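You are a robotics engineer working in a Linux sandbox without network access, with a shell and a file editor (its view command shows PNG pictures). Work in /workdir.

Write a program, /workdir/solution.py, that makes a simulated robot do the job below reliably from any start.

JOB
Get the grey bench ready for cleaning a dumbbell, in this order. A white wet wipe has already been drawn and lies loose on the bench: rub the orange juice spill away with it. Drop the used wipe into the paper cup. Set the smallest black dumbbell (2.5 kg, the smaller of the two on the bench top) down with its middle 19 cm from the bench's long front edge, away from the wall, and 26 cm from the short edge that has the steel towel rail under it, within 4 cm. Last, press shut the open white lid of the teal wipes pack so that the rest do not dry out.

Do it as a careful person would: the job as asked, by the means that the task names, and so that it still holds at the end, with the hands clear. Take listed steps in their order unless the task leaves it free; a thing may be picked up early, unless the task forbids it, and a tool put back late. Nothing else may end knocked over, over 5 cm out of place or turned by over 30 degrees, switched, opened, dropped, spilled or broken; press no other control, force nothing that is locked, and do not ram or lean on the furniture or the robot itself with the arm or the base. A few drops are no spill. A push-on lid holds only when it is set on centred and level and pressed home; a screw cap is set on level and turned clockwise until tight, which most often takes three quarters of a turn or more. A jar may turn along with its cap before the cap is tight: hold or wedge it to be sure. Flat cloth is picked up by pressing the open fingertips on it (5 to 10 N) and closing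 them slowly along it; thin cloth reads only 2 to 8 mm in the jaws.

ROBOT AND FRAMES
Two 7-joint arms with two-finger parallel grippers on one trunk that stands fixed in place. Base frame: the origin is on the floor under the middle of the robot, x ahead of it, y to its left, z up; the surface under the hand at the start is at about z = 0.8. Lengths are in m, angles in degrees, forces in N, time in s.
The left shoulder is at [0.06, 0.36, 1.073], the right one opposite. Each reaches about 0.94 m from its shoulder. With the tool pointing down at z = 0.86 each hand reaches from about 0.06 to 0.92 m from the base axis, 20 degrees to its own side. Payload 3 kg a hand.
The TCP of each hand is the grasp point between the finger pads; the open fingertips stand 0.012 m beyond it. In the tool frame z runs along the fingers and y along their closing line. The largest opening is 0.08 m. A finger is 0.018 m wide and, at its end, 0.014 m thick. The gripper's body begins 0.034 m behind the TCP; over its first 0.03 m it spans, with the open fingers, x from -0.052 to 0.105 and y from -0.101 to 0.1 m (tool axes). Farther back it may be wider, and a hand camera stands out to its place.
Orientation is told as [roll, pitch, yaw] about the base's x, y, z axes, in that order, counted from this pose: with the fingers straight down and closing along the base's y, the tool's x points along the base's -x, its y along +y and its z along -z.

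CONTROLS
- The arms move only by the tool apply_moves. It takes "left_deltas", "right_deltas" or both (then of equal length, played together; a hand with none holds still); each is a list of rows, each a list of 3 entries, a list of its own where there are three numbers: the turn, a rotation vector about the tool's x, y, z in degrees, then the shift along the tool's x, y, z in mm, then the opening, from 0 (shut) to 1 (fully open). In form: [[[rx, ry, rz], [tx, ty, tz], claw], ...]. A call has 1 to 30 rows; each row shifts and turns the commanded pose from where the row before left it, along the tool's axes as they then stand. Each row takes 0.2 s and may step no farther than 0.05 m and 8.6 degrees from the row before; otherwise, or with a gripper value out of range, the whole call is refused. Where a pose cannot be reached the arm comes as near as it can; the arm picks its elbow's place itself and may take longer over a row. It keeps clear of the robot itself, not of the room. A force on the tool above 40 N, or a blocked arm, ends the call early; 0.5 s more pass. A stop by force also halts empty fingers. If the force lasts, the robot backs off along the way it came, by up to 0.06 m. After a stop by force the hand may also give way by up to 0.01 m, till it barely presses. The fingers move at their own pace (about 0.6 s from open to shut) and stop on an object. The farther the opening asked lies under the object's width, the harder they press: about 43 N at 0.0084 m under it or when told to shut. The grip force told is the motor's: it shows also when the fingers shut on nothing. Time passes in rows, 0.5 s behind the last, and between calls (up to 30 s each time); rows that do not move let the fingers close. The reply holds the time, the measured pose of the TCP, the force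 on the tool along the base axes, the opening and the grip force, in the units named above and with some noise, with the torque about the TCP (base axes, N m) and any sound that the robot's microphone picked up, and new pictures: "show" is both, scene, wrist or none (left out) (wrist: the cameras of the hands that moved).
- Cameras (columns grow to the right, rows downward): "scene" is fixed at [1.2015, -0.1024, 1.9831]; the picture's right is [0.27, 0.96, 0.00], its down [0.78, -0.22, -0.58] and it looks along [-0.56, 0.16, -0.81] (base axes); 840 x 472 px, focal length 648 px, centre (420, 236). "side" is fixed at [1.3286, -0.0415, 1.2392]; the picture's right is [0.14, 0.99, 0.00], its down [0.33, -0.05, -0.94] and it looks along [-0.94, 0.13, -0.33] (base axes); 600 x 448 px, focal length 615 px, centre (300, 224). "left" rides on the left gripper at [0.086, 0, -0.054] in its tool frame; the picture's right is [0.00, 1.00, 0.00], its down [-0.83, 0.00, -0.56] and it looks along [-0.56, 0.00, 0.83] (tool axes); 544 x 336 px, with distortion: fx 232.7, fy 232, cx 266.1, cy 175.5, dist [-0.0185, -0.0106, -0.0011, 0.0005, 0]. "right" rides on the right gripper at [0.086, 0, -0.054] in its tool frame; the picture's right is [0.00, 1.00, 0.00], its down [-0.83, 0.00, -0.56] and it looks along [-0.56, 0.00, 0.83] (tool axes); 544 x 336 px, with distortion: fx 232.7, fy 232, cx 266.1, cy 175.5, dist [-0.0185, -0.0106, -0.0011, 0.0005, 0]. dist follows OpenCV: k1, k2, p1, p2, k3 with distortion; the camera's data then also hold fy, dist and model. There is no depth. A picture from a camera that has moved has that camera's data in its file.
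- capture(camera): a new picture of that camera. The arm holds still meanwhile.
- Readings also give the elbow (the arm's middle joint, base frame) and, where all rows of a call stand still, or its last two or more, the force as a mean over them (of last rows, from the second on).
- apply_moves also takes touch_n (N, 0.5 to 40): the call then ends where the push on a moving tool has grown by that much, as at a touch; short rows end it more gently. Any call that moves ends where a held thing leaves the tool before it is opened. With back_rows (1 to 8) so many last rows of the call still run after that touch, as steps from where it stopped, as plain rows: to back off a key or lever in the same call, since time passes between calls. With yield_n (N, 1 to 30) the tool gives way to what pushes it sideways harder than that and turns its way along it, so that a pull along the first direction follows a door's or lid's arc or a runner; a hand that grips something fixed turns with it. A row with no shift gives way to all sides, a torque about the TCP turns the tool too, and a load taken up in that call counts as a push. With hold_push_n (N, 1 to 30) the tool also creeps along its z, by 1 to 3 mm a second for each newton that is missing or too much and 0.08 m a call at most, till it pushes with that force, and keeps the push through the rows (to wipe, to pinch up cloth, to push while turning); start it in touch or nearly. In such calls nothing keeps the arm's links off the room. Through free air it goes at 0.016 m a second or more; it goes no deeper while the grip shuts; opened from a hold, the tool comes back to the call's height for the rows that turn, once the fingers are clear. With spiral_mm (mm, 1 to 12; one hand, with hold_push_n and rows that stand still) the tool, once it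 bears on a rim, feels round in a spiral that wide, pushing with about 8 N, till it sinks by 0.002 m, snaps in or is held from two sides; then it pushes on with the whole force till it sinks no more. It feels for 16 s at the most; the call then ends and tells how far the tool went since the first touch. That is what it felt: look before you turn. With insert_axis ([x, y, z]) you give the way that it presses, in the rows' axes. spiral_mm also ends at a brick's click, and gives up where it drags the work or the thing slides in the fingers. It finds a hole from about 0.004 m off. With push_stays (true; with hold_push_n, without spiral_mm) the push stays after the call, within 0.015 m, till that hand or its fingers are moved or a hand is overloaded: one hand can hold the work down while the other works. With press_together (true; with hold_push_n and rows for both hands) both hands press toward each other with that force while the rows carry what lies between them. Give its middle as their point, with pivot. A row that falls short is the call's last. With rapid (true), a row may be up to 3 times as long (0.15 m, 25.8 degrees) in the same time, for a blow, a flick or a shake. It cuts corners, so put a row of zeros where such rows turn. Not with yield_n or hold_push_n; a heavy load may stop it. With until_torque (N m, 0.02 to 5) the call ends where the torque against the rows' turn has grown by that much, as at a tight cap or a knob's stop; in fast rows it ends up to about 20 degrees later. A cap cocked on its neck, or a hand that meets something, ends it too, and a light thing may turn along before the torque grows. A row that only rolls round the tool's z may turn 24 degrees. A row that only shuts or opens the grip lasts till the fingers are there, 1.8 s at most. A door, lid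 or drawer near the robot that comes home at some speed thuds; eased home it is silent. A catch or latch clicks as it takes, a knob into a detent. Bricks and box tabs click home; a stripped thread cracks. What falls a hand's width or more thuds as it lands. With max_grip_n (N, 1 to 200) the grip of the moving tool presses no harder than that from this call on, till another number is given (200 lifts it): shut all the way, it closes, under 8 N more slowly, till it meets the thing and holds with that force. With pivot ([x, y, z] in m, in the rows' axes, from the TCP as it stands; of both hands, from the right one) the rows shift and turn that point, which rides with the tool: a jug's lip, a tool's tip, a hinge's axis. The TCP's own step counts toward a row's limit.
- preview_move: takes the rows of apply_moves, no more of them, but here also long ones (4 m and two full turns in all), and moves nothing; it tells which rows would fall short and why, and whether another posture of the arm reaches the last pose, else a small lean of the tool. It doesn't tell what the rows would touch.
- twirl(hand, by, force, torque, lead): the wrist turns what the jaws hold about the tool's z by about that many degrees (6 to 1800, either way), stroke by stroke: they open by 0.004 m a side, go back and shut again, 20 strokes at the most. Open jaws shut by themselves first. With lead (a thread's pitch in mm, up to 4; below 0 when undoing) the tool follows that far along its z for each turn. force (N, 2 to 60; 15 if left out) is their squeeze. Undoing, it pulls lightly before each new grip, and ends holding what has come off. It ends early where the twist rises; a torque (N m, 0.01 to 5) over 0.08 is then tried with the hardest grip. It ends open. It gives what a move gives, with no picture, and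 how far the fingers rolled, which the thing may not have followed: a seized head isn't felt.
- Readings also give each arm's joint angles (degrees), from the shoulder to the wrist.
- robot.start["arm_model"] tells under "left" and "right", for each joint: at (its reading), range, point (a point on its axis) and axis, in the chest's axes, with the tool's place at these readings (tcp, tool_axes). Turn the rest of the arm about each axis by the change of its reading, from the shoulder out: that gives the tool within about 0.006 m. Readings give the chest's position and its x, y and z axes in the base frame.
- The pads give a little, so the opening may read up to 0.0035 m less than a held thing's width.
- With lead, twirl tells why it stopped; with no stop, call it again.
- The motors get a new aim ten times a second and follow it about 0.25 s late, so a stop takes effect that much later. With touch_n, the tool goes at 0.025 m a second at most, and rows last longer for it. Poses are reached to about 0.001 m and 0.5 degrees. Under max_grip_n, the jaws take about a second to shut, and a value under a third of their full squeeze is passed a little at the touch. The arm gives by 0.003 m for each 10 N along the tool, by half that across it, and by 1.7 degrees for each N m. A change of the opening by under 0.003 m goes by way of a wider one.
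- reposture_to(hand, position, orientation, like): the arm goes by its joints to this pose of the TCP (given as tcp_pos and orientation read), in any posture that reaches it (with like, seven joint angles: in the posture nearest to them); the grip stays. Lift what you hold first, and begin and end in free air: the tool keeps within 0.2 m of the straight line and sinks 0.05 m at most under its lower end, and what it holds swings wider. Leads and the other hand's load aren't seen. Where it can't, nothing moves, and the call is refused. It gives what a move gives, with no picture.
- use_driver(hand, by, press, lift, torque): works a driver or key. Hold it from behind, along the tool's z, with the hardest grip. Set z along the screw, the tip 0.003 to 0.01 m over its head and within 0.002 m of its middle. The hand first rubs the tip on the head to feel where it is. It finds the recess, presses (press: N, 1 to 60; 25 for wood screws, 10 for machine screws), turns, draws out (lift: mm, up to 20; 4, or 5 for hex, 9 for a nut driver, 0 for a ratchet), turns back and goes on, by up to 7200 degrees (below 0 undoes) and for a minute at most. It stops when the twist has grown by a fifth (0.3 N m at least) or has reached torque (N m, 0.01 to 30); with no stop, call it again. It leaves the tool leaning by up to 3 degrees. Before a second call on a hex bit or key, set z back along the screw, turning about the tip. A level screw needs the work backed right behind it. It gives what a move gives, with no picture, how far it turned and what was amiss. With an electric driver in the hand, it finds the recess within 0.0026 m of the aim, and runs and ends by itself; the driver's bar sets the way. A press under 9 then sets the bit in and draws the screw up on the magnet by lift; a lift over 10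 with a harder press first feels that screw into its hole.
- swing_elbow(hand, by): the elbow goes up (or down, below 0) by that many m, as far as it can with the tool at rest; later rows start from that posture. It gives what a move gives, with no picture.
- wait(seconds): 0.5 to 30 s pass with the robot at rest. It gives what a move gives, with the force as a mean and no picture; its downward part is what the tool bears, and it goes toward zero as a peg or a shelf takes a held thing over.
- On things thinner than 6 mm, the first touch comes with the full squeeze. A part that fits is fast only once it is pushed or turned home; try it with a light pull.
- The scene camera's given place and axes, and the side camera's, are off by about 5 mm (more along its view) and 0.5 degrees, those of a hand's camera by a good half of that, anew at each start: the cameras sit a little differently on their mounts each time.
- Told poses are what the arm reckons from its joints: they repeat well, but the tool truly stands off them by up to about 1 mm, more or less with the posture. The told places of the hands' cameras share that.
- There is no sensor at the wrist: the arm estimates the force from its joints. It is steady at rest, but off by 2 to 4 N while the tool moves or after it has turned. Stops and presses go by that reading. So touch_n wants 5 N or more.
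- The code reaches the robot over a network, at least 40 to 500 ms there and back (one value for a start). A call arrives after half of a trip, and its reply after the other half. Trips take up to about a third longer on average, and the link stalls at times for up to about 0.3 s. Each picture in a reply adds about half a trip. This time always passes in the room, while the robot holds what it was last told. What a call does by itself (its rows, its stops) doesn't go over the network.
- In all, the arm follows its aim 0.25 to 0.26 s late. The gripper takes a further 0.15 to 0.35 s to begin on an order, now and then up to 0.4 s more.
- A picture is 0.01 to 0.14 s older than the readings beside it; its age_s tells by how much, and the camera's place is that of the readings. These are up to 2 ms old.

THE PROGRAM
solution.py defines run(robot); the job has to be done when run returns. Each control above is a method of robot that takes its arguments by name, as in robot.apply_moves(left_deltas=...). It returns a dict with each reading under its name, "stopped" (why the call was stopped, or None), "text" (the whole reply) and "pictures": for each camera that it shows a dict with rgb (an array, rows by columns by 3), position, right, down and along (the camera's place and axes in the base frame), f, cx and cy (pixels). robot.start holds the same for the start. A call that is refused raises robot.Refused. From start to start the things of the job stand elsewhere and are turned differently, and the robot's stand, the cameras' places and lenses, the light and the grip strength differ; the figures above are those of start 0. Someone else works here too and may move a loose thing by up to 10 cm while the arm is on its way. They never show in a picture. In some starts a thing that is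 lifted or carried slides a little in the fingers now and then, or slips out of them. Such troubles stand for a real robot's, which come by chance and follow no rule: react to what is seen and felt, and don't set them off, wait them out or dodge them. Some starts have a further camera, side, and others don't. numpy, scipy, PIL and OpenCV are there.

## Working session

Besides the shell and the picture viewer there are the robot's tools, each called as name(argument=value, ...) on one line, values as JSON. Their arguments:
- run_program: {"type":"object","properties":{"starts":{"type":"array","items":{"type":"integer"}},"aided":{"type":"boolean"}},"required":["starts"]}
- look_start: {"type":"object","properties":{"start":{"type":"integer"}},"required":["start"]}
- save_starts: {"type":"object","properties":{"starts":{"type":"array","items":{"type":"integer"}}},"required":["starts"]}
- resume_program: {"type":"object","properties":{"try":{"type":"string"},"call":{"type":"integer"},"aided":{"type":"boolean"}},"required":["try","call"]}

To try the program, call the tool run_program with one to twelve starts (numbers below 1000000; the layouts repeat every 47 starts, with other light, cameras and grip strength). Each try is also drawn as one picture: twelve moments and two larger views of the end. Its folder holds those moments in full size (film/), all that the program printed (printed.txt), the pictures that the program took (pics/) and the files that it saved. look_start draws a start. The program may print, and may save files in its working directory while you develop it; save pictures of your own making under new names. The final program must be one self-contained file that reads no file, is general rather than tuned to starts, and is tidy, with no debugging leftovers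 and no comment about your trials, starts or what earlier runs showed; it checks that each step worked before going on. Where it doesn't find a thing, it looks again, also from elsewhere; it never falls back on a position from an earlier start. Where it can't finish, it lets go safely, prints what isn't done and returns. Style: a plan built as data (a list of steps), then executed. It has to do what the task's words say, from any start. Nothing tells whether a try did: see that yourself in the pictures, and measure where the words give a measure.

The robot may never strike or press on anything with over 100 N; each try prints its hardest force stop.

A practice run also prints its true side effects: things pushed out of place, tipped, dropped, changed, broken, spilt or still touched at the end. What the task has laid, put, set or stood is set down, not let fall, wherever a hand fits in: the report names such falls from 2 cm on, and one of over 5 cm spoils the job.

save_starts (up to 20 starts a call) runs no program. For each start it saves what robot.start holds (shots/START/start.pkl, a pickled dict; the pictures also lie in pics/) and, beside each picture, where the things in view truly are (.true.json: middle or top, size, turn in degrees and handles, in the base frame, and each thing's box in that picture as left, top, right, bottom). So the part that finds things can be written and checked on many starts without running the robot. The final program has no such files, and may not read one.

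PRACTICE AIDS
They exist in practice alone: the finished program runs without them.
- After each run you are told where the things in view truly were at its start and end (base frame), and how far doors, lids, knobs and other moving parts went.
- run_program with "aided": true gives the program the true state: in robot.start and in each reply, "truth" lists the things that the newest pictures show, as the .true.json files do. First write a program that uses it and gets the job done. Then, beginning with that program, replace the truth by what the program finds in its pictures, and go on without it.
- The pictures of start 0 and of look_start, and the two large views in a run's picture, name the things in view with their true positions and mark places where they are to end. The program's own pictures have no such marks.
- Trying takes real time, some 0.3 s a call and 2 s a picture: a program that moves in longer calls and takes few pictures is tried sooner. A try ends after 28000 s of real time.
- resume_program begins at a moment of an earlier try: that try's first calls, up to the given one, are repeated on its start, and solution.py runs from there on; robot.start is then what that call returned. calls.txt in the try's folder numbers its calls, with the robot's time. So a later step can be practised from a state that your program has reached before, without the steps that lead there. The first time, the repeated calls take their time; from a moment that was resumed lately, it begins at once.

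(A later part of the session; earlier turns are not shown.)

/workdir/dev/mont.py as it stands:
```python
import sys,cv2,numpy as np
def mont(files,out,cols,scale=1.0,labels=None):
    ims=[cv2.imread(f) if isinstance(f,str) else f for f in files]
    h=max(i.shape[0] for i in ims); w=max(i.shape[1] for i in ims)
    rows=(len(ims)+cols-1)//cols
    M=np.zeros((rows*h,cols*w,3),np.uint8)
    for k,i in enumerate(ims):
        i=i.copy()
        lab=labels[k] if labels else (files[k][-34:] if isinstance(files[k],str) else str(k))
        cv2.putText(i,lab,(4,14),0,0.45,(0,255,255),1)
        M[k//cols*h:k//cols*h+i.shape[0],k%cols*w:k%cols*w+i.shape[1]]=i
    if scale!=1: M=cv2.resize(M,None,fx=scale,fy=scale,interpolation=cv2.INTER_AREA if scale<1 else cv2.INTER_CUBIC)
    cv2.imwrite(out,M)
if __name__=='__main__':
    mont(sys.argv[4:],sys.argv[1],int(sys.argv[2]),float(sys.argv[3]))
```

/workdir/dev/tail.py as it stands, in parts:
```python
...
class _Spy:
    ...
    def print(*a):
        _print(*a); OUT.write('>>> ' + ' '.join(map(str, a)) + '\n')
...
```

```bash
cd /workdir && sed -n 420,860p solution.py
```

```text
def dumbbell_outline(views, dumbbell, reach):
    """For each of the two discs, how well its outline lies on edges that are dark within, from 0 to 1."""
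    turns = np.radians(np.arange(0, 360, 7.5))[:, None]
    ring = np.cos(turns) * heading(dumbbell.yaw + 90) + np.sin(turns) * UP
    half = (dumbbell.OUTER - dumbbell.INNER) / 2
    profile = [(-half, -0.003), (0.003 - half, 0), (half - 0.003, 0), (half, -0.003)]
    shape = np.vstack([ring * (dumbbell.RADIUS + bevel) + along * heading(dumbbell.yaw) for along, bevel in profile])
    gains = []
    for view, disc in itertools.product(views, dumbbell.discs()):
        hull = cv2.convexHull(np.clip(view.pixels(disc + shape), -3000, 3000).astype(np.float32))[:, 0]
        hull = np.vstack([hull, hull[:1]])
        run = np.r_[0, np.cumsum(np.linalg.norm(np.diff(hull, axis=0), axis=1))]
        marks = np.linspace(0, run[-1], 48, endpoint=False)
        outline = np.stack([np.interp(marks, run, hull[:, i]) for i in (0, 1)], -1)
        out = (np.roll(outline, -1, 0) - np.roll(outline, 1, 0))[:, ::-1] * [1, -1]
        out /= np.maximum(np.linalg.norm(out, axis=1, keepdims=True), 1e-9)
        size = max(reach * view.focal[0] / np.linalg.norm(disc - view.place), 1.5)
        offsets = size * np.array([-1, -0.6, -0.2, 0.2, 0.6, 1])[:, None, None] * out
        light = view.at_pixels(view.light, outline + offsets)
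        shade = np.exp(np.minimum(light, 0))
        gains.append(np.clip(shade[3:].mean(0) - shade[:3].mean(0), -0.1, 0.6) * (light[0] < -0.6))
    return known_mean(np.reshape(gains, (len(views), 2, -1)), (0, 2), least=35) / 0.6


def find_dumbbell(views, bench, area=WORK_AREA):
    """Looks for two black discs of the small dumbbell's size with a bright handle between them."""
    step, yaws = 0.008, np.arange(0, 180, 6.0)
    grid = plane(*area, BENCH_Z + Dumbbell.RADIUS, step)
    disc = np.mean([seen(views, "dark", grid + lift * UP) for lift in (-0.04, -0.028, 0.028, 0.038, 0.048)], 0)
    disc *= bench.inset(grid) > -0.01
    bright = 1 - seen(views, "dark", grid + 0.01 * UP)

    def shifted(image, yaw, by):
        return ndimage.shift(image, -by * heading(yaw)[:2] / step, order=1)

    spread = (Dumbbell.INNER + Dumbbell.OUTER) / 2
    scores = np.array([shifted(disc, yaw, spread) * shifted(disc, yaw, -spread)
                       * np.mean([shifted(bright, yaw, by) for by in (-0.03, 0, 0.03)], 0) for yaw in yaws])

    def built(numbers):
        return Dumbbell(np.array([numbers[0], numbers[1], grid[0, 0, 2]]), numbers[2])

    def roughly(numbers):
        return dumbbell_outline(views, built(numbers), 0.012).mean()

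    guesses = [[*grid[i, j, :2], yaws[turn]] for turn, i, j in peaks(scores, 80, 3) if scores[turn, i, j] > 0.15]
    if not guesses:
        return None
    fits = [climb(roughly, guess, np.array([0.006, 0.006, 5])) for guess in sorted(guesses, key=roughly)[-3:]]
    numbers, score = climb(lambda numbers: dumbbell_outline(views, built(numbers), 0.003).mean(),
                           max(fits, key=lambda fit: fit[1])[0], np.array([0.002, 0.002, 1.5]))
    both_show = dumbbell_outline(views, built(numbers), 0.003).min() > 0.05
    return built(numbers) if score > 0.2 and both_show else None


def find_rim(views, bench, area, height, radius, likeness, least):
    """Looks for a ring at this height over the bench. Gives how much of it shows, and its middle.

    likeness(sample) rates a piece of the ring from -1 to 1; sample(feature, by) is what shows so far outside of it.
    """
    step, margin = 0.002, radius + 0.01
    grid = plane(*[(low - margin, high + margin) for low, high in area], BENCH_Z + height, step)
    outs = heading(np.arange(0, 360, 7.5))[:, 1::-1] / step
    totals, count = np.zeros((len(views), *grid.shape[:2])), 0
    for view, total in zip(views, totals):
        images = {"light": view.at(cv2.GaussianBlur(view.light, (0, 0), 0.5), grid), "blue": view.at(view.blue, grid)}
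        for out in outs:
            gain = likeness(lambda feature, by: cv2.warpAffine(images[feature], np.c_[np.eye(2), -(radius + by) * out],
                                                               grid.shape[1::-1], borderValue=np.nan))
            total += np.nan_to_num(gain)
            count = count + np.isfinite(gain)
    scores = ndimage.maximum_filter(totals, (1, 5, 5)).sum(0) / np.maximum(count, least * len(outs))
    scores *= bench.inset(grid) > 0.02
    best = np.unravel_index(np.argmax(scores), scores.shape)
    sharp = totals.sum(0) * (np.linalg.norm(grid - grid[best], axis=-1) < 0.012)
    weights = np.maximum(sharp - 0.6 * sharp.max(), 0) + 1e-12
    return scores[best], np.average(grid.reshape(-1, 3), 0, weights.ravel())


def light_line(sample, contrast):
    inner, on, outer = (sample("light", by) for by in (-0.004, 0, 0.004))
    return np.clip((on - (inner + outer) / 2) / contrast, -1, 1) * (np.abs(inner - outer) < 25 * contrast)


def find_cup(views, bench, area=WORK_AREA):
    """Looks for the white rim of the paper cup, about an inside that is a little yellower than the bench."""
    def likeness(sample):
        inside = sample("blue", -0.006)
        tint = np.clip((sample("blue", 0.008) - inside) / 0.08, -1, 1) * (np.abs(inside + 0.1) < 0.07)
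        return (light_line(sample, 0.06) + tint) / 2

    least = 0.6 if len(views) == 1 else 1.4
    score, top = find_rim(views, bench, area, CUP_HEIGHT, CUP_RADIUS - 0.0015, likeness, least)
    return Upright(top, CUP_RADIUS) if score > 0.55 else None


def shows_sleeve(view, cup):
    """From beside its rim, the cup is known by its sleeve: brown, a black band, brown again, and white above."""
    toward = np.degrees(np.arctan2(*(view.place - cup.middle)[1::-1]))
    depths = np.array([0.082, 0.062, 0.037, 0.012])[:, None, None]
    stripes = cup.middle - depths * UP + (cup.radius - 0.11 * depths) * heading(toward + np.linspace(-45, 45, 10))
    shifts = corners(np.linspace(-0.01, 0.01, 9), np.linspace(-0.01, 0.01, 9), [0])
    brown = known_mean(view.at(view.orange, stripes + shifts[:, None, None]), -1)
    return np.max(brown @ [0.5, -0.5, 0.5, -0.5]) > 0.6


def cup_holds_wipe(view, cup):
    """The bottom of an empty cup is smooth and of one colour; a wipe on it shows creases and stains."""
    grid = plane(*around(cup.middle, 0.03), BENCH_Z + 0.012, 0.001)
    at_rim = view.place + (grid - view.place) * (view.place - cup.middle)[2] / (view.place - grid[0, 0])[2]
    light, blue = view.at(cv2.GaussianBlur(view.light, (0, 0), 0.7), grid), view.at(view.blue, grid)
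    bottom = ((np.linalg.norm((grid - cup.middle)[..., :2], axis=-1) < 0.019) & np.isfinite(light)
              & (np.linalg.norm(at_rim - cup.middle, axis=-1) < cup.radius - 0.008))
    if bottom.sum() < 200:
        return False
    light = np.nan_to_num(light, nan=np.nanmean(light))
    creases = np.percentile(np.abs(light - cv2.GaussianBlur(light, (0, 0), 4))[bottom], 70)
    stains = np.ptp(np.percentile(blue[bottom], [5, 95]))
    return creases / 0.04 + stains / 0.075 > 2


def find_jug(views, bench):
    """Looks for the faint rim of the clear jug where it lightens the dark strip along the wall behind it.

    Gives every place that fits about as well as the best.
    """
    strip = bench.place(np.arange(0.01, 0.6, 0.002)[:, None], bench.width + 0.01)
    fits = []
    for view, x in itertools.product(views, np.arange(strip[0, 0] + JUG_RADIUS, strip[-1, 0], 0.04)):
        light = view.at(view.light, strip)
        at_rim = strip + (view.place - strip) * JUG_HEIGHT / (view.place[2] - BENCH_Z)
        veil = light[np.abs(at_rim[:, 0] - x) < 0.04] - np.percentile(np.nan_to_num(light), 10)
        if known_mean(ramp(veil, 0.15, 0.35), least=max(len(veil), 40)) > 0.7:
            area = (x - 0.02, x + 0.02), (strip[0, 1] - 0.11, strip[0, 1] - JUG_RADIUS)
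            faint_line = functools.partial(light_line, contrast=0.015)
            fits.append(find_rim([view], bench, area, JUG_HEIGHT, JUG_RADIUS - 0.001, faint_line, least=1))
    best = max([0.3] + [score for score, _ in fits])
    return [Upright(top, JUG_RADIUS) for score, top in fits if score > best - 0.06]


def find_bottles(views, bench):
    """Looks for columns of red, green or blue that begin at the bench's top."""
    step = 0.006
    grid = plane(*WORK_AREA, BENCH_Z, step)
    column = np.mean([seen(views, "gaudy", grid + height * UP) for height in np.linspace(0.005, 0.17, 12)], 0)
    column -= 0.7 * seen(views, "gaudy", grid - 0.05 * UP)
    column = cv2.GaussianBlur(column * (bench.inset(grid) > 0), (0, 0), 0.018 / step)
    bottles = []
    while column.max() > 0.5:
        foot = grid[np.unravel_index(np.argmax(column), column.shape)]
        bottles.append(Upright(foot + BOTTLE_HEIGHT * UP, BOTTLE_RADIUS))
        column[np.linalg.norm(grid - foot, axis=-1) < 0.06] = 0
    return bottles


def edge_steps(views, feature, points, outward, reach):
    """By how much the feature is stronger just inside these points of an outline than just outside."""
    offsets = reach * np.array([0.3, 0.65, 1])[:, None, None] * outward
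    return np.array([(view.at(getattr(view, feature), points - offsets)
                      - view.at(getattr(view, feature), points + offsets)).mean(0) for view in views])


def pack_outline(views, pack, reach):
    """How well the pack's sides and ends, and the ends of its white frame, lie on the border of the teal."""
    along, back = heading(pack.yaw - 90), heading(pack.yaw)
    spread, seam = np.linspace(-1, 1, 8), -pack.HEIGHT / 2
    edges = []
    for sign in (-1, 1):
        edges.append((pack.point(sign * pack.FRAME_HALF_LENGTH, 0.025 * spread), -sign * along))
        edges.append((pack.point(sign * pack.HALF_LENGTH, 0.04 * spread, seam), sign * along))
        for end in (-1, 1):
            edges.append((pack.point(end * 0.085 + 0.02 * spread, sign * pack.HALF_WIDTH, seam), sign * back))
    points, outward = np.vstack([edge[0] for edge in edges]), np.repeat([edge[1] for edge in edges], len(spread), 0)
    return known_mean(edge_steps(views, "teal", points, outward, reach), least=50)


def lid_outline(views, pack):
    """How well the three free edges of the lid lie on edges in the pictures."""
    along, spread = heading(pack.yaw - 90), np.linspace(0, 1, 10)
    out = pack.on_lid(0, 1, pack.lid_angle) - pack.on_lid(0, 0, 0)
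    sides = [pack.on_lid(sign * pack.FRAME_HALF_LENGTH, 0.015 + 0.045 * spread, pack.lid_angle) for sign in (-1, 1)]
    ends = [pack.on_lid(sign * (0.017 + 0.03 * spread), pack.LID, pack.lid_angle) for sign in (-1, 1)]
    points, outward = np.vstack(sides + ends), np.repeat([-along, along, out, out], len(spread), 0)
    steps = {feature: edge_steps(views, feature, points, outward, 0.007) for feature in ("light", "blue", "teal")}
    change = np.abs(steps["light"]) / 0.25 + np.abs(steps["blue"]) / 0.1
    return known_mean(np.minimum(change, 1) * (steps["teal"] < 0.3), least=25)


def shows_label(views, pack):
    """The coloured label on the lid's outside lies over the white frame only when the lid is down."""
    points = pack.point(*corners(np.linspace(-0.04, 0.04, 41), np.linspace(-0.024, 0.024, 25)).T, 0.004)
    return np.ptp(np.percentile(seen(views, "blue", points), [2, 98])) > 0.5


def find_pack(views, bench, area=WORK_AREA):
    """Looks for a teal rectangle of the pack's size with a white middle, then for the lid on either long side."""
    step, yaws = 0.006, np.arange(0, 180, 7.5)
    grid = plane(*area, BENCH_Z + 0.65 * Pack.HEIGHT, step)
    teal = seen(views, "teal", grid).astype(np.float32)
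    offsets = plane(*around((0, 0), 26.5 * step), 0, step) + [step / 2, step / 2, 0]
    scores = []
    for yaw in yaws:
        along, back = np.abs(offsets @ heading(yaw - 90)), np.abs(offsets @ heading(yaw))
        ends = (along > Pack.FRAME_HALF_LENGTH) & (along < Pack.HALF_LENGTH) & (back < Pack.HALF_WIDTH)
        rest = (along < Pack.HALF_LENGTH + 0.02) & (back < Pack.HALF_WIDTH + 0.02) & ~ends
        scores.append(cv2.filter2D(teal, -1, ends / ends.sum() - rest / rest.sum(), borderType=cv2.BORDER_CONSTANT))
    turn, i, j = np.unravel_index(np.argmax(scores), np.shape(scores))

    def built(numbers, lid_angle=0):
        return Pack(np.array([numbers[0], numbers[1], BENCH_Z + Pack.HEIGHT]), numbers[2], lid_angle)

    numbers = [*grid[i, j, :2], yaws[turn]]
    for reach in (0.015, 0.007):
        numbers, score = climb(lambda trial: pack_outline(views, built(trial), reach), numbers,
                               np.array([0.003, 0.003, 2]))
    standing = max((built(numbers + [0, 0, flip], angle) for flip in (0, 180) for angle in range(100, 135, 5)),
                   key=lambda pack: lid_outline(views, pack))
    if score < 0.25:
        return None
    return built(numbers) if shows_label(views, standing) or lid_outline(views, standing) < 0.6 else standing


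def workable(grid, bench):
    """Where on this grid the bench's top lies open to the left hand."""
    return (bench.inset(grid) > 0.012) & (np.linalg.norm((grid - SHOULDERS["left"])[..., :2], axis=-1) < 0.92)


def strongest_patch(grid, evidence):
    """The points that show something, as far as they lie about the densest of them."""
    densest = np.unravel_index(np.argmax(cv2.GaussianBlur(evidence, (0, 0), 0.02 / PATCH_STEP)), evidence.shape)
    return ((evidence > 0.4) & (np.linalg.norm(grid - grid[densest], axis=-1) < 0.08)).astype(np.uint8)


def find_juice(views, bench, area=WORK_AREA):
    """Looks for orange that lies flat on the bench."""
    grid = plane(*area, BENCH_Z, PATCH_STEP)
    wet = strongest_patch(grid, seen(views, "orange", grid, min(len(views), 3)) * workable(grid, bench))
    return Patch(grid[wet > 0]) if wet.sum() > 2 else None


def find_drops(view, spill):
    """Looks from near by for all that is left of the spill: spots, however small, that are yellower than the bench."""
    grid = plane(*around(spill.middle, 0.055), BENCH_Z, 0.001)
    blue = view.at(view.blue, grid)
    wet = np.nanmedian(blue) - blue > 0.11
    return Patch(grid[wet]) if wet.sum() > 2 else None


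def find_wipe(views, bench, area=WORK_AREA):
    """Looks for a heap of sharp creases, white or stained, away from all that is black or of another colour."""
    grid = plane(*area, BENCH_Z + 0.012, PATCH_STEP)
    creases = []
    for view in views:
        light = view.at(view.light, grid)
        known = cv2.erode(np.isfinite(light).astype(np.uint8), round_brush(1))
        edges = cv2.morphologyEx(np.nan_to_num(light), cv2.MORPH_GRADIENT, round_brush(1))
        black = cv2.erode((view.at(view.light, grid) < -1.2).astype(np.uint8), round_brush(4))
        foreign = cv2.erode((view.at(view.foreign, grid) > 0.5).astype(np.uint8), round_brush(1))
        clear = cv2.dilate(black | foreign, round_brush(10)) == 0
        creases.append(np.where(known, ramp(edges, 0.12, 0.26) * clear, np.nan))
    heap = strongest_patch(grid, known_mean(np.array(creases), 0, min(len(views), 2)) * workable(grid, bench))
    heap = ndimage.binary_fill_holes(cv2.morphologyEx(heap, cv2.MORPH_CLOSE, round_brush(6)))
    labels, _ = ndimage.label(cv2.morphologyEx(heap.astype(np.uint8), cv2.MORPH_OPEN, round_brush(2)))
    sizes = np.bincount(labels.ravel(), minlength=2)[1:] * PATCH_STEP ** 2
    return Patch(grid[labels == sizes.argmax() + 1]) if sizes.max() > 0.001 else None

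# The hands.

ROOM, TIGHT = 0.03, 0.003  # the gap to other things that a hand would like, and the least that it takes
BEARING = 12  # a load over this is more than the error of its reading
YAWS = np.arange(-250, 251, 10.0)
PARKED = {"left": pose([0.58, 0.31, 1.2]), "right": pose([0.45, -0.38, 1.15])}
IN_THE_OPEN = {"left": pose([0.62, 0.12, 1.18]), "right": pose([0.62, -0.12, 1.18])}
PLAIN_POSTURE = [23, 10, 0, 90, 0, 80, 23]  # about that of either arm there
WAD = np.vstack([corners([0.052, -0.052], [-0.009, 0.009], [-0.015, 0.018]),
                 corners([0.02, -0.02], [-0.025, 0.025], [-0.02, 0.025])])  # a pinched wipe, in the tool's frame


class Setback(Exception):
    """Something went otherwise than meant. The step is taken up again from a fresh look."""


def hand_points(claw):
    """Points on the skin of a hand, in the tool's frame."""
    gap = claw * FULL_OPENING / 2
    fingers = [corners([-0.009, 0.009], [-gap - thick, -gap, gap, gap + thick], [z])
               for z, thick in ((FINGERTIP, 0.014), (-0.011, 0.02))]
    body = corners([-0.03, 0.03], np.linspace(-0.104, 0.104, 11), [-0.034, -0.07, -0.105])
    ends = corners([0], [-0.104, 0.104], [-0.034, -0.07, -0.105])
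    box = corners([-0.052], [-0.018, 0.018], [-0.045, -0.082])
    camera = [corners([x], [-0.021, 0.021], [z])
              for x, z in ((0.055, -0.07), (0.075, -0.06), (0.093, -0.048), (0.113, -0.066), (0.1, -0.09))]
    wrist = [0.06 * heading(np.arange(0, 360, 30.0)) + z * UP for z in (-0.14, -0.18, -0.22)]
    return np.vstack([*fingers, body, ends, box, *camera, *wrist])


def wrist_frame(side, poses):
    """Where the wrist lies from the shoulder, and the axis about which it bends, pointing to the arm's left."""
    back = -tool_axes(poses)[..., 2]
    hub = poses[..., :3] + WRIST_BACK * back - SHOULDERS[side]
    axis = unit(np.cross(back, hub))
    return hub + WRIST_INWARD * np.cross(back, axis), axis


def arm_points(side, poses):
    """Points on the skin of the elbow and of the forearm's bulging end, with the elbow as high as it goes."""
    wrist, axis = wrist_frame(side, poses)
    stretch = np.linalg.norm(wrist, axis=-1, keepdims=True)
    along = (UPPER_ARM ** 2 - FOREARM ** 2 + stretch ** 2) / (2 * stretch)
    left = unit(np.cross(UP, wrist))
    elbow = along * unit(wrist) + np.sqrt(np.maximum(UPPER_ARM ** 2 - along ** 2, 0)) * np.cross(unit(wrist), left)
    ahead = np.cross(left, UP)
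    points = [elbow + 0.115 * left + 0.05 * sign * ahead for sign in (-1, 1)]
    points += [wrist + 0.13 * axis + 0.03 * sign * ahead for sign in (-1, 1)]
    points += [wrist + aside * axis - 0.06 * UP for aside in (-0.04, 0.03, 0.1)]
    return SHOULDERS[side] + np.stack(points, -2)


def gaps(poses, points, things, side=None):
    """How near these points of the tool, and the arm on this side, come to each of the things in these poses."""
    poses = np.array(poses)
    swept = poses[:, None, :3] + points @ tool_axes(poses).transpose(0, 2, 1)
    if side:
        swept = np.concatenate([swept, arm_points(side, poses)], 1)
    return np.array([ROOM] + [thing.distance(swept).min() for thing in things])


def strain(side, poses):
    """How awkward the poses are for the arm's length and the wrist's range of turn; from 1 on they are out of reach."""
    wrist, _ = wrist_frame(side, poses)
    turn = (poses[..., 3] - np.degrees(np.arctan2(wrist[..., 1], wrist[..., 0]))) * (1 if side == "left" else -1)
    return np.maximum.reduce([ramp(turn, -105, -198), ramp(turn, 70, 108), np.linalg.norm(wrist, axis=-1) > 0.71])


class Hand:
    """One arm. It keeps track of the commanded pose, from which apply_moves counts its rows."""

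    def __init__(self, robot, side, readings):
        self.robot, self.side = robot, side
        self.readings = readings  # the latest of both arms
        self.aim = read_pose(readings, side, 0)
        self.claw = min(self.width / FULL_OPENING, 1.0)
        self.sounds = ""
        self.grey = None

    @property
    def width(self):
        return self.readings[self.side + "_width"]

    @property
    def load(self):
        return -self.readings[self.side + "_contact_force"][2]

    @property
    def holds(self):
        return self.claw == 0 and self.width > 0.0012

    @property
    def is_twisted(self):
        """A wide turn of the wrist leaves the upper arm twisted, and the elbow out to one side."""
        return abs(self.readings[self.side + "_joint angles"][2]) > 28

    def _take(self, reply):
        self.readings.update(reply)
        self.sounds += str(reply.get("heard", ""))
        reached = read_pose(reply, self.side, self.aim[3])
        miss = reached - self.aim
        give = 0.003 + 0.0004 * self.load * (self.load > BEARING)
        if reply["stopped"] or np.linalg.norm(miss[:3]) > give or np.linalg.norm(miss[3:]) > 2:
            self.aim = reached

    def move(self, poses, **options):
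        """Goes through up to 30 poses, one to a row. Tells whether a touch that was asked for ended the move."""
        reply = self.robot.apply_moves(**{self.side + "_deltas": rows_through(self.aim, poses, self.claw)}, **options)
        self.aim = np.array(poses[-1])
        self._take(reply)
        if reply["stopped"] and "as much as was asked" not in reply["stopped"]:
            raise Setback(f"the {self.side} arm {reply['stopped'].splitlines()[0]}")
        return bool(reply["stopped"])

    def go(self, target, step=0.04, **options):
        """Goes in a straight line."""
        for _ in range(4):
            if self.move(between(self.aim, target, step)[:30], **options):
                return True
            if np.linalg.norm(self.aim[:3] - target[:3]) < 0.005 and np.linalg.norm(self.aim[3:] - target[3:]) < 3:
                return False
        raise Setback(f"the {self.side} arm falls short of its aim")

    def feel(self, target, slack, force=6):
        """Goes slowly toward the target until it touches something within this slack of it. Tells whether it did."""
        for _ in range(3):
            touched = self.go(target, 0.005, touch_n=force)
            if not touched or np.linalg.norm(self.aim[:3] - target[:3]) < slack:
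                return touched
        raise Setback(f"the {self.side} hand met something on its way")

    def grip(self, claw, **options):
        self.claw = claw
        self.move([self.aim], **options)

    def pause(self, seconds):
        self._take(self.robot.wait(seconds=seconds))

    def travel(self, target, things, step=0.04):
        """Goes straight to the target where the way is free, and else over what stands in it."""
        points = np.vstack([hand_points(max(self.claw, self.width / FULL_OPENING))] + [WAD + 0.02 * UP] * self.holds)
        wanted = gaps([self.aim, target], points, things).clip(max=ROOM) - 0.003
        routes = [[target]] + [[raised(end, z - end[2]) for end in (self.aim, target)] + [target]
                               for z in np.arange(max(self.aim[2], target[2]), 1.25, 0.03)]

        def is_free(route):
            return np.all(gaps(through([self.aim, *route], 0.02), points, things) >= wanted)

        for stop in next(filter(is_free, routes), routes[-1]):
            if np.abs(stop - self.aim).max() > 0.001:
                self.go(stop, step)

    def untwist(self, things):
        self.travel(IN_THE_OPEN[self.side], things)
        self._take(self.robot.reposture_to(hand=self.side, position=self.aim[:3].tolist(), orientation=[0, 0, 0],
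                                           like=PLAIN_POSTURE))

    def can_go(self, way):
        poses = between(self.aim, way[0], 0.2, 30) + list(way[1:])
        rows = rows_through(self.aim, poses[:30], self.claw)
        return "fall short" not in self.robot.preview_move(**{self.side + "_deltas": rows})["text"]

    def choose(self, options, points, things, yaw=None):
        """Of these pairs of a way (a list of poses) and its cost, the way that is roomy, upright and within reach."""
        ways = np.array([way for way, _ in options])
        turns = np.abs(ways[:, 0, 3] - (self.aim[3] if yaw is None else yaw))
        strains = strain(self.side, ways).max(1)
        costs = (np.array([cost for _, cost in options]) + (np.linalg.norm(ways[:, 0, 4:], axis=1) / 55) ** 2
                 + turns / 2000 + 0.04 * (turns > 3) + 0.3 * strains)
        queue = sorted((costs[i], i, False) for i in np.flatnonzero(strains < 1))
        refusals = 0
        while queue and refusals < 25:
            cost, index, weighed = heapq.heappop(queue)
            if not weighed:
```

```bash
cd /workdir && sed -n 860,1289p solution.py
```

```text
            if not weighed:
                room = gaps(ways[index], points, things, self.side)
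                if room.min() > TIGHT:
                    heapq.heappush(queue, (cost + np.sum(ramp(room, ROOM, 0) ** 2), index, True))
            elif self.can_go(ways[index]):
                return ways[index]
            else:
                refusals += 1
        raise Setback(f"the {self.side} hand finds no free way to its work")

    def look(self):
        view = View({**self.readings, **self.robot.capture(camera=self.side)}, self.side, self.grey)
        self.grey = view.grey
        return view


# The job: what is known of the bench, and how it is kept up to date.

SURVEYS = [
    {"right": [pose([0.62, -0.1, 1.14], 30), eye_at([0.4, -0.12, 1.22], 0, 28)],
     "left": [pose([0.6, 0.3, 1.17]), eye_at([0.42, 0.3, 1.26], 0, 24)]},
    {"right": [eye_at([0.52, -0.1, 1.22], 0, 28), eye_at([0.36, -0.02, 1.2], 0, 15)],
     "left": [eye_at([0.58, 0.26, 1.24], -20, 18), eye_at([0.38, 0.22, 1.24], 0, 15)]},
    {"right": [eye_at([0.5, -0.2, 1.15], 45, 5), eye_at([0.46, -0.02, 1.28], 0, 25)],
     "left": [eye_at([0.5, 0.36, 1.22], -50, 8), eye_at([0.48, 0.24, 1.3], 0, 25)]},
]
SOLID_FINDERS = {"cup": find_cup, "pack": find_pack, "dumbbell": find_dumbbell}
FLAT_FINDERS = {"juice": find_juice, "wipe": find_wipe}


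class Job:
    def __init__(self, robot):
        readings = dict(robot.start)
        self.left, self.right = Hand(robot, "left", readings), Hand(robot, "right", readings)
        self.bench = None
        self.things = {}
        self.bystanders = []
        self.wipe_is_used = False

    def obstacles(self, but=None):
        solids = [thing for name, thing in self.things.items() if name in SOLID_FINDERS and name != but]
        return solids + self.bystanders + [self.bench] * (self.bench is not None)

    def get_ready(self, hand, point):
        """Takes the other hand out of the way, and untwists this arm if it has far to go."""
        other = self.right if hand is self.left else self.left
        if apart(other.aim, PARKED[other.side]) > 0.01:
            if other.is_twisted:
                other.untwist(self.obstacles())
            other.travel(PARKED[other.side], self.obstacles())
        if hand.is_twisted and apart(hand.aim, point) > 0.16:
            hand.untwist(self.obstacles())

    def travel(self, hand, target):
        self.get_ready(hand, target)
        hand.travel(target, self.obstacles())

    def unhidden(self, views, name):
        """The views without the things that could be taken for this one."""
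        rivals = [thing for thing in self.obstacles() if thing is not self.bench]
        if name == "wipe" and not self.wipe_is_used and "juice" in self.things:
            rivals.append(self.things["juice"])
        return [view.without(rivals) for view in views]

    def find(self, name, views, area):
        if name in SOLID_FINDERS:
            return SOLID_FINDERS[name](views, self.bench, area)
        return FLAT_FINDERS[name](self.unhidden(views, name), self.bench, area)

    def spot(self, name, views, area=WORK_AREA):
        """Looks for a thing in these views, and notes where it is. Tells whether it was found."""
        found = self.find(name, views, area)
        if name == "pack" and found and not found.lid_angle and name in self.things:
            found.yaw += 180 * np.round((self.things[name].yaw - found.yaw) / 180)
        if found:
            self.things[name] = found
        return found is not None

    def notice_moves(self, view):
        """Notes the new place of any thing that this view plainly shows to have been moved."""
        for name in SOLID_FINDERS:
            known = self.things[name]
            found = view.shows(known) and self.find(name, [view], around(known.middle, 0.24))
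            if found and view.shows(found) and 0.025 < apart(found.middle, known.middle) < 0.13:
                self.spot(name, [view], around(known.middle, 0.24))

    def survey(self, needed):
        """Looks over the bench with both hands, from new places each time, until the needed things are found.

        Gives those that were not.
        """
        unseen = [*SOLID_FINDERS, *(name for name in FLAT_FINDERS if name in needed)]
        for viewpoints in SURVEYS:
            views = []
            for hand in (self.right, self.left):
                hand.claw = hand.claw if hand.holds else NEARLY_SHUT
                for viewpoint in viewpoints[hand.side]:
                    self.travel(hand, viewpoint)
                    views.append(hand.look())
            self.bench = self.bench or find_bench(views)
            if not self.bench:
                continue
            unseen = [name for name in unseen if name in FLAT_FINDERS or not self.spot(name, views)]
            if not self.bystanders:
                self.bystanders = find_bottles(views, self.bench)
                self.bystanders += find_jug(self.unhidden(views, "jug"), self.bench)
            if all(name in self.things for name in SOLID_FINDERS):
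                unseen = [name for name in unseen if name in SOLID_FINDERS or not self.spot(name, views)]
            if not set(unseen) & set(needed):
                break
        return [name for name in unseen if name in needed]

    def look_down(self, hand, point, yaw=None, slant=60):
        """Takes a picture of a point from above, clear of the fingers and of what they hold."""
        self.get_ready(hand, point)
        off_centre, height = (24 if hand.holds else 15), 0.26
        options = []
        for turn, pitch in corners(YAWS, [-20, -10, 0, 10, 18]):
            sight = CAMERA_TILT - off_centre - pitch
            eye = point + height * (UP - np.tan(np.radians(sight)) * heading(turn))
            options.append(([eye_at(eye, turn, pitch)], (sight / slant) ** 2))
        hand.travel(hand.choose(options, hand_points(hand.claw), self.obstacles(), yaw)[0], self.obstacles())
        view = hand.look()
        self.notice_moves(view)
        return view

    def home_in(self, hand, name, plan):
        """Comes down toward a thing, looking on the way, as it may have been moved. Gives the way to go on by.

        plan(yaw) gives a way for the thing as last seen, best at this turn; the way begins close over the thing.
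        """
        self.get_ready(hand, self.things[name].middle)
        way, seen_before = plan(None), None
        for _ in range(4):
            view = self.look_down(hand, self.things[name].middle, way[0][3])
            if not self.spot(name, [view], around(self.things[name].middle, 0.22)):
                raise Setback(f"the {name} is no longer where it was")
            from_above = self.things[name].middle
            way = plan(way[0][3])
            hand.travel(way[0], self.obstacles())
            from_close_by = self.find(name, [hand.look()], around(from_above, 0.22))
            second_opinion = from_close_by.middle if from_close_by else seen_before
            if second_opinion is not None and apart(second_opinion, from_above) < 0.015:
                return way
            seen_before = from_above
        raise Setback(f"the {name} does not stay in one place")

# The steps. Each returns once it has seen that its part holds, and raises Setback otherwise.

def look_over_bench(job):
    missing = job.survey([*SOLID_FINDERS, *FLAT_FINDERS])
    if missing:
        raise Setback(f"the {missing[0] if job.bench else 'bench'} is nowhere to be seen")


def take_wipe(job):
    """Pinches the wipe up with the left hand, unless that holds it already."""
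    hand = job.left
    if hand.holds:
        return

    def plan(yaw):
        wipe, options = job.things["wipe"], []
        spots = [wipe.middle] + [wipe.middle + 0.6 * wipe.span(way)[1] * heading(way) for way in range(0, 360, 45)]
        for turn in YAWS:
            length = np.ptp(wipe.span(turn))
            for spot, pitch in itertools.product(spots, (-20, -10, 0, 10, 20, 35)):
                grasp = pitched([*spot[:2], BENCH_Z + FINGERTIP], turn, pitch)
                way = np.linspace(backed(grasp, 0.075), grasp, 3)
                options.append((way, 4 * length + 40 * apart(spot, wipe.middle)))
        return hand.choose(options, hand_points(1), job.obstacles(), yaw)

    hand.claw = 1.0
    _, low, grasp = job.home_in(hand, "wipe", plan)
    hand.go(low, 0.015)
    hand.feel(backed(grasp, -0.012), slack=0.026)
    hand.go(backed(hand.aim, 0.003))
    hand.grip(0.0)
    hand.go(backed(grasp, 0.06), 0.015)
    if not hand.holds:
        raise Setback("the fingers missed the wipe")


def plan_strokes(job, juice):
    """Strokes across the juice, along the fingers' closing line, so that the pinched wipe lies broadside on."""
    options = []
    for turn in YAWS:
        ahead, aside = heading(turn), heading(turn + 90)
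        lane = min(np.ptp(juice.span(turn)) / 4, 0.014)
        for pitch, shift, run_out in corners([-15, 0, 15, 28], [-0.024, -0.012, 0, 0.012, 0.024], [0.03, 0.012]):
            middle = juice.middle + (juice.span(turn).mean() + shift) * ahead + FINGERTIP * UP
            ends = juice.span(turn + 90) + [-run_out, run_out]
            loop = [pitched(middle + side * lane * ahead + along * aside, turn, pitch)
                    for side in (1, -1) for along in np.linspace(*ends[::side], 3)]
            options.append(([raised(loop[0], 0.05), *loop], (shift / 0.03) ** 2 + 0.2 * (run_out < 0.02)))
    return job.left.choose(options, hand_points(0), job.obstacles())


def rub_juice_away(job):
    """Rubs wherever juice shows, until none does."""
    hand, spill = job.left, job.things["juice"]
    for rubs in itertools.count():
        take_wipe(job)
        view, = job.unhidden([job.look_down(hand, spill.middle, slant=40)], "juice")
        view.hide(hand.aim[:3] + WAD @ tool_axes(hand.aim).T)
        if not hand.holds:
            raise Setback("the wipe has slipped out")
        if not view.shows(spill):
            raise Setback("the spill is hidden")
        juice = find_drops(view, spill)
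        if job.wipe_is_used and (not juice or rubs >= 4 and len(juice.points) < 30):
            return
        if rubs == 5:
            raise Setback("some juice is left")
        hover, *loop = plan_strokes(job, juice or spill)
        hand.travel(hover, job.obstacles())
        hand.feel(raised(loop[0], -0.012), slack=0.03)
        job.wipe_is_used = True
        for lap in (loop + loop[:1], loop[:1] + loop[::-1]):
            lap = [raised(stop, hand.aim[2] - stop[2]) for stop in lap]
            hand.move(through([hand.aim, *lap[1:]], 0.016)[:30], hold_push_n=5)
        hand.go(raised(hand.aim, 0.05), 0.015)


def drop_wipe_into_cup(job):
    hand = job.left

    def plan(yaw):
        rim, options = job.things["cup"].middle, []
        leans = [(0, 0)] + [lean * heading(toward)[:2] for lean, toward in corners([10, 20, 30, 40], range(0, 360, 45))]
        for turn, lean, share in itertools.product(YAWS, leans, (1, 0.4)):
            depth = 0.022 * share * (1 - np.hypot(*lean) / 40)
            way = [pose(rim + height * UP, turn, lean) for height in (0.07, 0.03, -depth)]
            options.append((way, 0.6 * (1 - share)))
        return hand.choose(options, hand_points(0.3), job.obstacles(but="cup"), yaw)

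    def is_inside():
        view = job.look_down(hand, job.things["cup"].middle, slant=25)
        job.spot("cup", [view], around(job.things["cup"].middle, 0.12))
        return cup_holds_wipe(view, job.things["cup"])

    if not hand.holds and is_inside():
        return
    take_wipe(job)
    for again in (False, True):
        hover, _, inside = job.home_in(hand, "cup", plan)
        if not hand.holds:
            raise Setback("the wipe has slipped out")
        hand.feel(inside, slack=0.025)
        if again or shows_sleeve(hand.look(), job.things["cup"]):
            break
        hand.go(hover, 0.01)
    hand.grip(0.33)
    hand.pause(1.0)
    hand.go(hover, 0.01)
    if not is_inside():
        raise Setback("the wipe is not seen in the cup")


def set_down(hand):
    """Lowers the dumbbell, if it still hangs in the hand, until the bench bears it, and lets go gently."""
    if hand.load > BEARING:
        hand.go(raised(hand.aim, BENCH_Z + Dumbbell.RADIUS - 0.012 - hand.aim[2]), 0.003, touch_n=15)
        for _ in range(8):
            if hand.load < 6:
                break
            hand.move([raised(hand.aim, -0.0015)])
    hand.grip(0.54)
    hand.pause(1.0)
    hand.grip(0.75)
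    hand.go(raised(hand.aim, 0.075), 0.015)


def place_dumbbell(job, from_front_edge, from_rail_edge, within):
    hand, pitch, lift = job.right, 9, 0.014
    goal = job.bench.place(from_rail_edge, from_front_edge) + Dumbbell.RADIUS * UP
    carried = Dumbbell(np.zeros(3), 0).solids()[0] * 0.9

    def plan(yaw):
        dumbbell, options = job.things["dumbbell"], []
        for flip, turn, detour in corners([-360, -180, 0, 180], range(-90, 91, 15), [0, -0.05, 0.05]):
            grasp = pitched(dumbbell.middle, dumbbell.yaw + flip, pitch)
            end = pitched(goal + lift * UP, grasp[3] + turn, pitch)
            halfway = pitched((grasp + end)[:3] / 2 + detour * heading(job.bench.yaw + 90), grasp[3] + turn / 2, pitch)
            halfway[2] = end[2]
            carry = [*np.linspace(raised(grasp, lift), halfway, 3), *np.linspace(halfway, end, 3)[1:]]
            options.append(([raised(grasp, 0.075), grasp, *carry], abs(turn) / 400 + 4 * abs(detour)))
        return hand.choose(options, np.vstack([hand_points(0.75), carried]), job.obstacles(but="dumbbell"), yaw)

    def is_placed():
        view = job.look_down(hand, job.things["dumbbell"].middle)
        if not job.spot("dumbbell", [view], around(job.things["dumbbell"].middle, 0.22)):
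            raise Setback("the dumbbell is no longer where it was")
        return apart(job.things["dumbbell"].middle, goal) < within / 2

    hand.claw = 0.75
    if apart(job.things["dumbbell"].middle, goal) < within and is_placed():
        return
    _, grasp, *carry = job.home_in(hand, "dumbbell", plan)
    if hand.feel(grasp, slack=0.005, force=8):
        hand.go(raised(hand.aim, 0.002))
    hand.grip(0.0)
    if abs(hand.width - 2 * Dumbbell.HANDLE) > 0.008:
        raise Setback("the fingers missed the dumbbell's handle")
    for stop, step in zip(carry[::2], (0.004, 0.01, 0.01)):
        hand.go(stop, step)
        if not hand.holds:
            raise Setback("the dumbbell has slipped out")
    job.things["dumbbell"] = Dumbbell(goal, carry[-1][3])
    set_down(hand)
    if not is_placed():
        raise Setback("the dumbbell lies off its place")


def shut_lid(job):
    hand, radius = job.left, 0.056

    def arc(pack, turn, along, lean, angles):
        """The fingertips' leading edge follows the back of the lid about the hinge."""
        crosswise = np.radians(turn - pack.yaw)
        edge = 0.009 * abs(np.cos(crosswise)) + (0.014 + NEARLY_SHUT * FULL_OPENING / 2) * abs(np.sin(crosswise))
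        tips = pack.on_lid(along, radius, np.array(angles)) + edge * heading(pack.yaw)
        return [backed(pose(tip, turn, lean), FINGERTIP) for tip in tips]

    def plan(yaw):
        pack, options = job.things["pack"], []
        leans = [(0, 0)] + [12 * heading(pack.yaw + toward)[:2] for toward in (90, 180, 270)]
        for turn, along, lean in itertools.product(YAWS, (0, -0.02, 0.02), leans):
            first, *rest = arc(pack, turn, along, lean, range(125, 10, -10))
            behind = first + [*0.027 * heading(pack.yaw), 0, 0, 0] - [0, 0, 0.005, 0, 0, 0]
            over = raised(rest[-1], 0.1)
            way = [over, raised(behind, over[2] - behind[2]), behind, first, *rest, raised(rest[-1], -0.014)]
            options.append((way, 10 * abs(along) + 0.3 * np.sin(np.radians(turn - pack.yaw)) ** 2))
        return hand.choose(options, hand_points(NEARLY_SHUT), job.obstacles(but="pack"), yaw)

    hand.claw = NEARLY_SHUT
    over, high, behind, *sweep, shut = job.home_in(hand, "pack", plan)
    hand.go(high, 0.03)
    hand.feel(behind, slack=0.004)
    hand.sounds = ""
    hand.move(between(hand.aim, sweep[0], 0.01) + sweep[1:])
    for force in (6, 10, 16):
        hand.go(raised(shut, -0.015), 0.003, touch_n=force)
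        if "click" in hand.sounds:
            break
    pressed_home = "click" in hand.sounds or hand.aim[2] < shut[2] + 0.008
    hand.go(over, 0.02)
    view = job.look_down(hand, job.things["pack"].middle)
    job.spot("pack", [view], around(job.things["pack"].middle, 0.22))
    if not shows_label([view], job.things["pack"]):
        raise Setback("the lid is not seen to be down")
    if not pressed_home:
        raise Setback("the lid has not latched")


def clear_hands(job):
    for hand in (job.left, job.right):
        hand.travel(PARKED[hand.side], job.obstacles())


def back_off(job):
    """Sets a held dumbbell down and takes both hands up out of the work. A held wipe is kept."""
    for hand in (job.right, job.left):
        if hand.aim[2] > BENCH_Z + 0.19:
            continue
        if hand is job.right and hand.claw == 0:
            set_down(hand)
        hand.go(raised(hand.aim, 0.05), 0.015)


def let_go(job):
    """Leaves nothing in the hands, and takes them away from the bench."""
    back_off(job)
    if job.left.holds:
        resting = pose([*job.things["wipe"].middle[:2], BENCH_Z + FINGERTIP + 0.01], 0)
        job.travel(job.left, raised(resting, 0.06))
        job.left.feel(resting, slack=0.06)
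        job.left.grip(0.6)
        back_off(job)
    clear_hands(job)


# The plan.

@dataclass
class Step:
    task: str
    action: object
    needs: tuple = ()  # what to look for anew after a setback
    tries: int = 6


PLACE_DUMBBELL = functools.partial(place_dumbbell, from_front_edge=0.19, from_rail_edge=0.26, within=0.04)
PLAN = [
    Step("look over the bench", look_over_bench, tries=2),
    Step("rub the juice away", rub_juice_away, ("wipe",)),
    Step("drop the wipe into the cup", drop_wipe_into_cup, ("wipe", "cup")),
    Step("set the small dumbbell in its place", PLACE_DUMBBELL, ("dumbbell",), tries=10),
    Step("press the lid shut", shut_lid, ("pack",)),
    Step("see that the dumbbell has stayed in its place", PLACE_DUMBBELL, ("dumbbell",)),
    Step("take the hands away", clear_hands),
]


def carry_out(job, step, mishaps):
    """Tries a step until it holds, with a fresh look over the bench after each setback."""
    for attempt in range(step.tries):
        try:
            if attempt:
                back_off(job)
            if attempt and step.needs:
                job.survey([name for name in step.needs if name != "wipe" or not job.left.holds])
            step.action(job)
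            return True
        except mishaps as mishap:
            print(f"While trying to {step.task}: {mishap}.")
    return False


def run(robot):
    job, mishaps = Job(robot), (Setback, robot.Refused)
    for number, step in enumerate(PLAN):
        if not carry_out(job, step, mishaps):
            try:
                let_go(job)
            except mishaps as mishap:
                print(f"While letting go: {mishap}.")
            print("Not done:", "; ".join(undone.task for undone in PLAN[number:]))
            return
        print("Done:", step.task)
```

```bash
cd /workdir && cmp solution.py runs/015_start20/solution.py && echo same; cat runs/015_start20/calls.txt | cut -c1-150 | sed -n 1,70p; cat runs/015_start20/printed.txt
```

```text
same
1 1.1 s apply_moves
2 2.6 s apply_moves
3 2.8 s capture
4 5.1 s apply_moves
5 5.3 s capture
6 7.6 s apply_moves
7 9.1 s apply_moves
8 9.3 s capture
9 11.0 s apply_moves
10 11.3 s capture
11 14.5 s preview_move
12 14.7 s preview_move
13 17.5 s apply_moves
14 17.8 s capture
15 18.6 s preview_move
16 20.1 s apply_moves
17 20.3 s capture
18 21.9 s apply_moves
19 24.6 s apply_moves
20 25.6 s apply_moves
21 31.3 s apply_moves
22 32.9 s apply_moves
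23 33.1 s preview_move
24 34.8 s apply_moves
25 35.1 s capture
26 36.9 s preview_move
27 42.7 s apply_moves
28 45.8 s apply_moves
29 50.6 s apply_moves
30 55.3 s apply_moves
31 56.9 s apply_moves
32 57.1 s preview_move
33 58.7 s apply_moves
34 60.6 s apply_moves
35 61.6 s apply_moves
36 61.9 s capture
37 66.8 s apply_moves
38 68.4 s reposture_to
39 68.7 s preview_move
40 68.9 s preview_move
41 74.0 s apply_moves
42 74.2 s capture
43 74.9 s preview_move
44 79.9 s apply_moves
45 80.1 s capture
46 84.5 s apply_moves
47 84.7 s capture
48 86.2 s apply_moves
49 87.9 s wait
50 90.5 s apply_moves
51 90.8 s preview_move
52 95.7 s apply_moves
53 95.9 s capture
54 101.2 s apply_moves
55 101.4 s preview_move
56 101.7 s preview_move
57 104.8 s apply_moves
58 105.0 s capture
59 105.7 s preview_move
60 108.0 s apply_moves
61 108.3 s capture
62 112.3 s apply_moves
63 114.3 s apply_moves
64 116.0 s apply_moves
65 118.7 s apply_moves
66 121.2 s apply_moves
67 123.6 s apply_moves
68 124.6 s apply_moves
69 125.5 s apply_moves
70 126.5 s apply_moves
Done: look over the bench
Done: rub the juice away
Done: drop the wipe into the cup
Done: set the small dumbbell in its place
Done: press the lid shut
Done: see that the dumbbell has stayed in its place
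Done: take the hands away
```

```bash
cd /workdir && cat > dev/juicecheck.py <<'EOF'
import sys,glob,re,os,cv2,numpy as np
sys.path.insert(0,'dev')
from mont import mont
def pics(run):
    calls=open(run+'/calls.txt').read().splitlines()
    rub=[int(re.match(r'\s*(\d+)',c).group(1)) for c in calls if 'hold_push' in c]
    left=sorted(int(os.path.basename(f)[:3]) for f in glob.glob(run+'/pics/*_left.png'))
    before=max(n for n in left if n<rub[0]); after=min(n for n in left if n>rub[-1])
    return [f'{run}/pics/{n:03d}_left.png' for n in (before,after)],len(rub)//2
if __name__=='__main__':
    out=sys.argv[1]; files=[]
    for run in sys.argv[2:]:
        p,n=pics(run); print(run,n,p); files+=p
    mont(files,out,4,0.85)
EOF
python3 dev/juicecheck.py view/jc1.png runs/015_start{20,21,22,23,24,26}; python3 dev/juicecheck.py view/jc2.png runs/015_start{27,28,29}
```

```text
Traceback (most recent call last):
  File "/workdir/dev/juicecheck.py", line 13, in <module>
    p,n=pics(run); print(run,n,p); files+=p
        ~~~~^^^^^
  File "/workdir/dev/juicecheck.py", line 8, in pics
    before=max(n for n in left if n<rub[0]); after=min(n for n in left if n>rub[-1])
  File "/workdir/dev/juicecheck.py", line 8, in <genexpr>
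    before=max(n for n in left if n<rub[0]); after=min(n for n in left if n>rub[-1])
                                    ~~~^^^
IndexError: list index out of range
Traceback (most recent call last):
  File "/workdir/dev/juicecheck.py", line 13, in <module>
    p,n=pics(run); print(run,n,p); files+=p
        ~~~~^^^^^
  File "/workdir/dev/juicecheck.py", line 8, in pics
    before=max(n for n in left if n<rub[0]); after=min(n for n in left if n>rub[-1])
  File "/workdir/dev/juicecheck.py", line 8, in <genexpr>
    before=max(n for n in left if n<rub[0]); after=min(n for n in left if n>rub[-1])
                                    ~~~^^^
IndexError: list index out of range
```

```bash
cd /workdir && cat > dev/juicecheck.py <<'EOF'
import sys,glob,re,os,cv2,numpy as np
sys.path.insert(0,'dev')
from mont import mont
out=sys.argv[1]; files=[]
for run in sys.argv[2:]:
    left=sorted(glob.glob(run+'/pics/*_left.png'))[1:]
    files+=left[4:7]
mont(files,out,3,1.0)
EOF
python3 dev/juicecheck.py view/jc1.png runs/015_start{20,21,22}; python3 dev/juicecheck.py view/jc2.png runs/015_start{23,24,26};python3 dev/juicecheck.py view/jc3.png runs/015_start{27,28,29}
```

```text
(no output)
```

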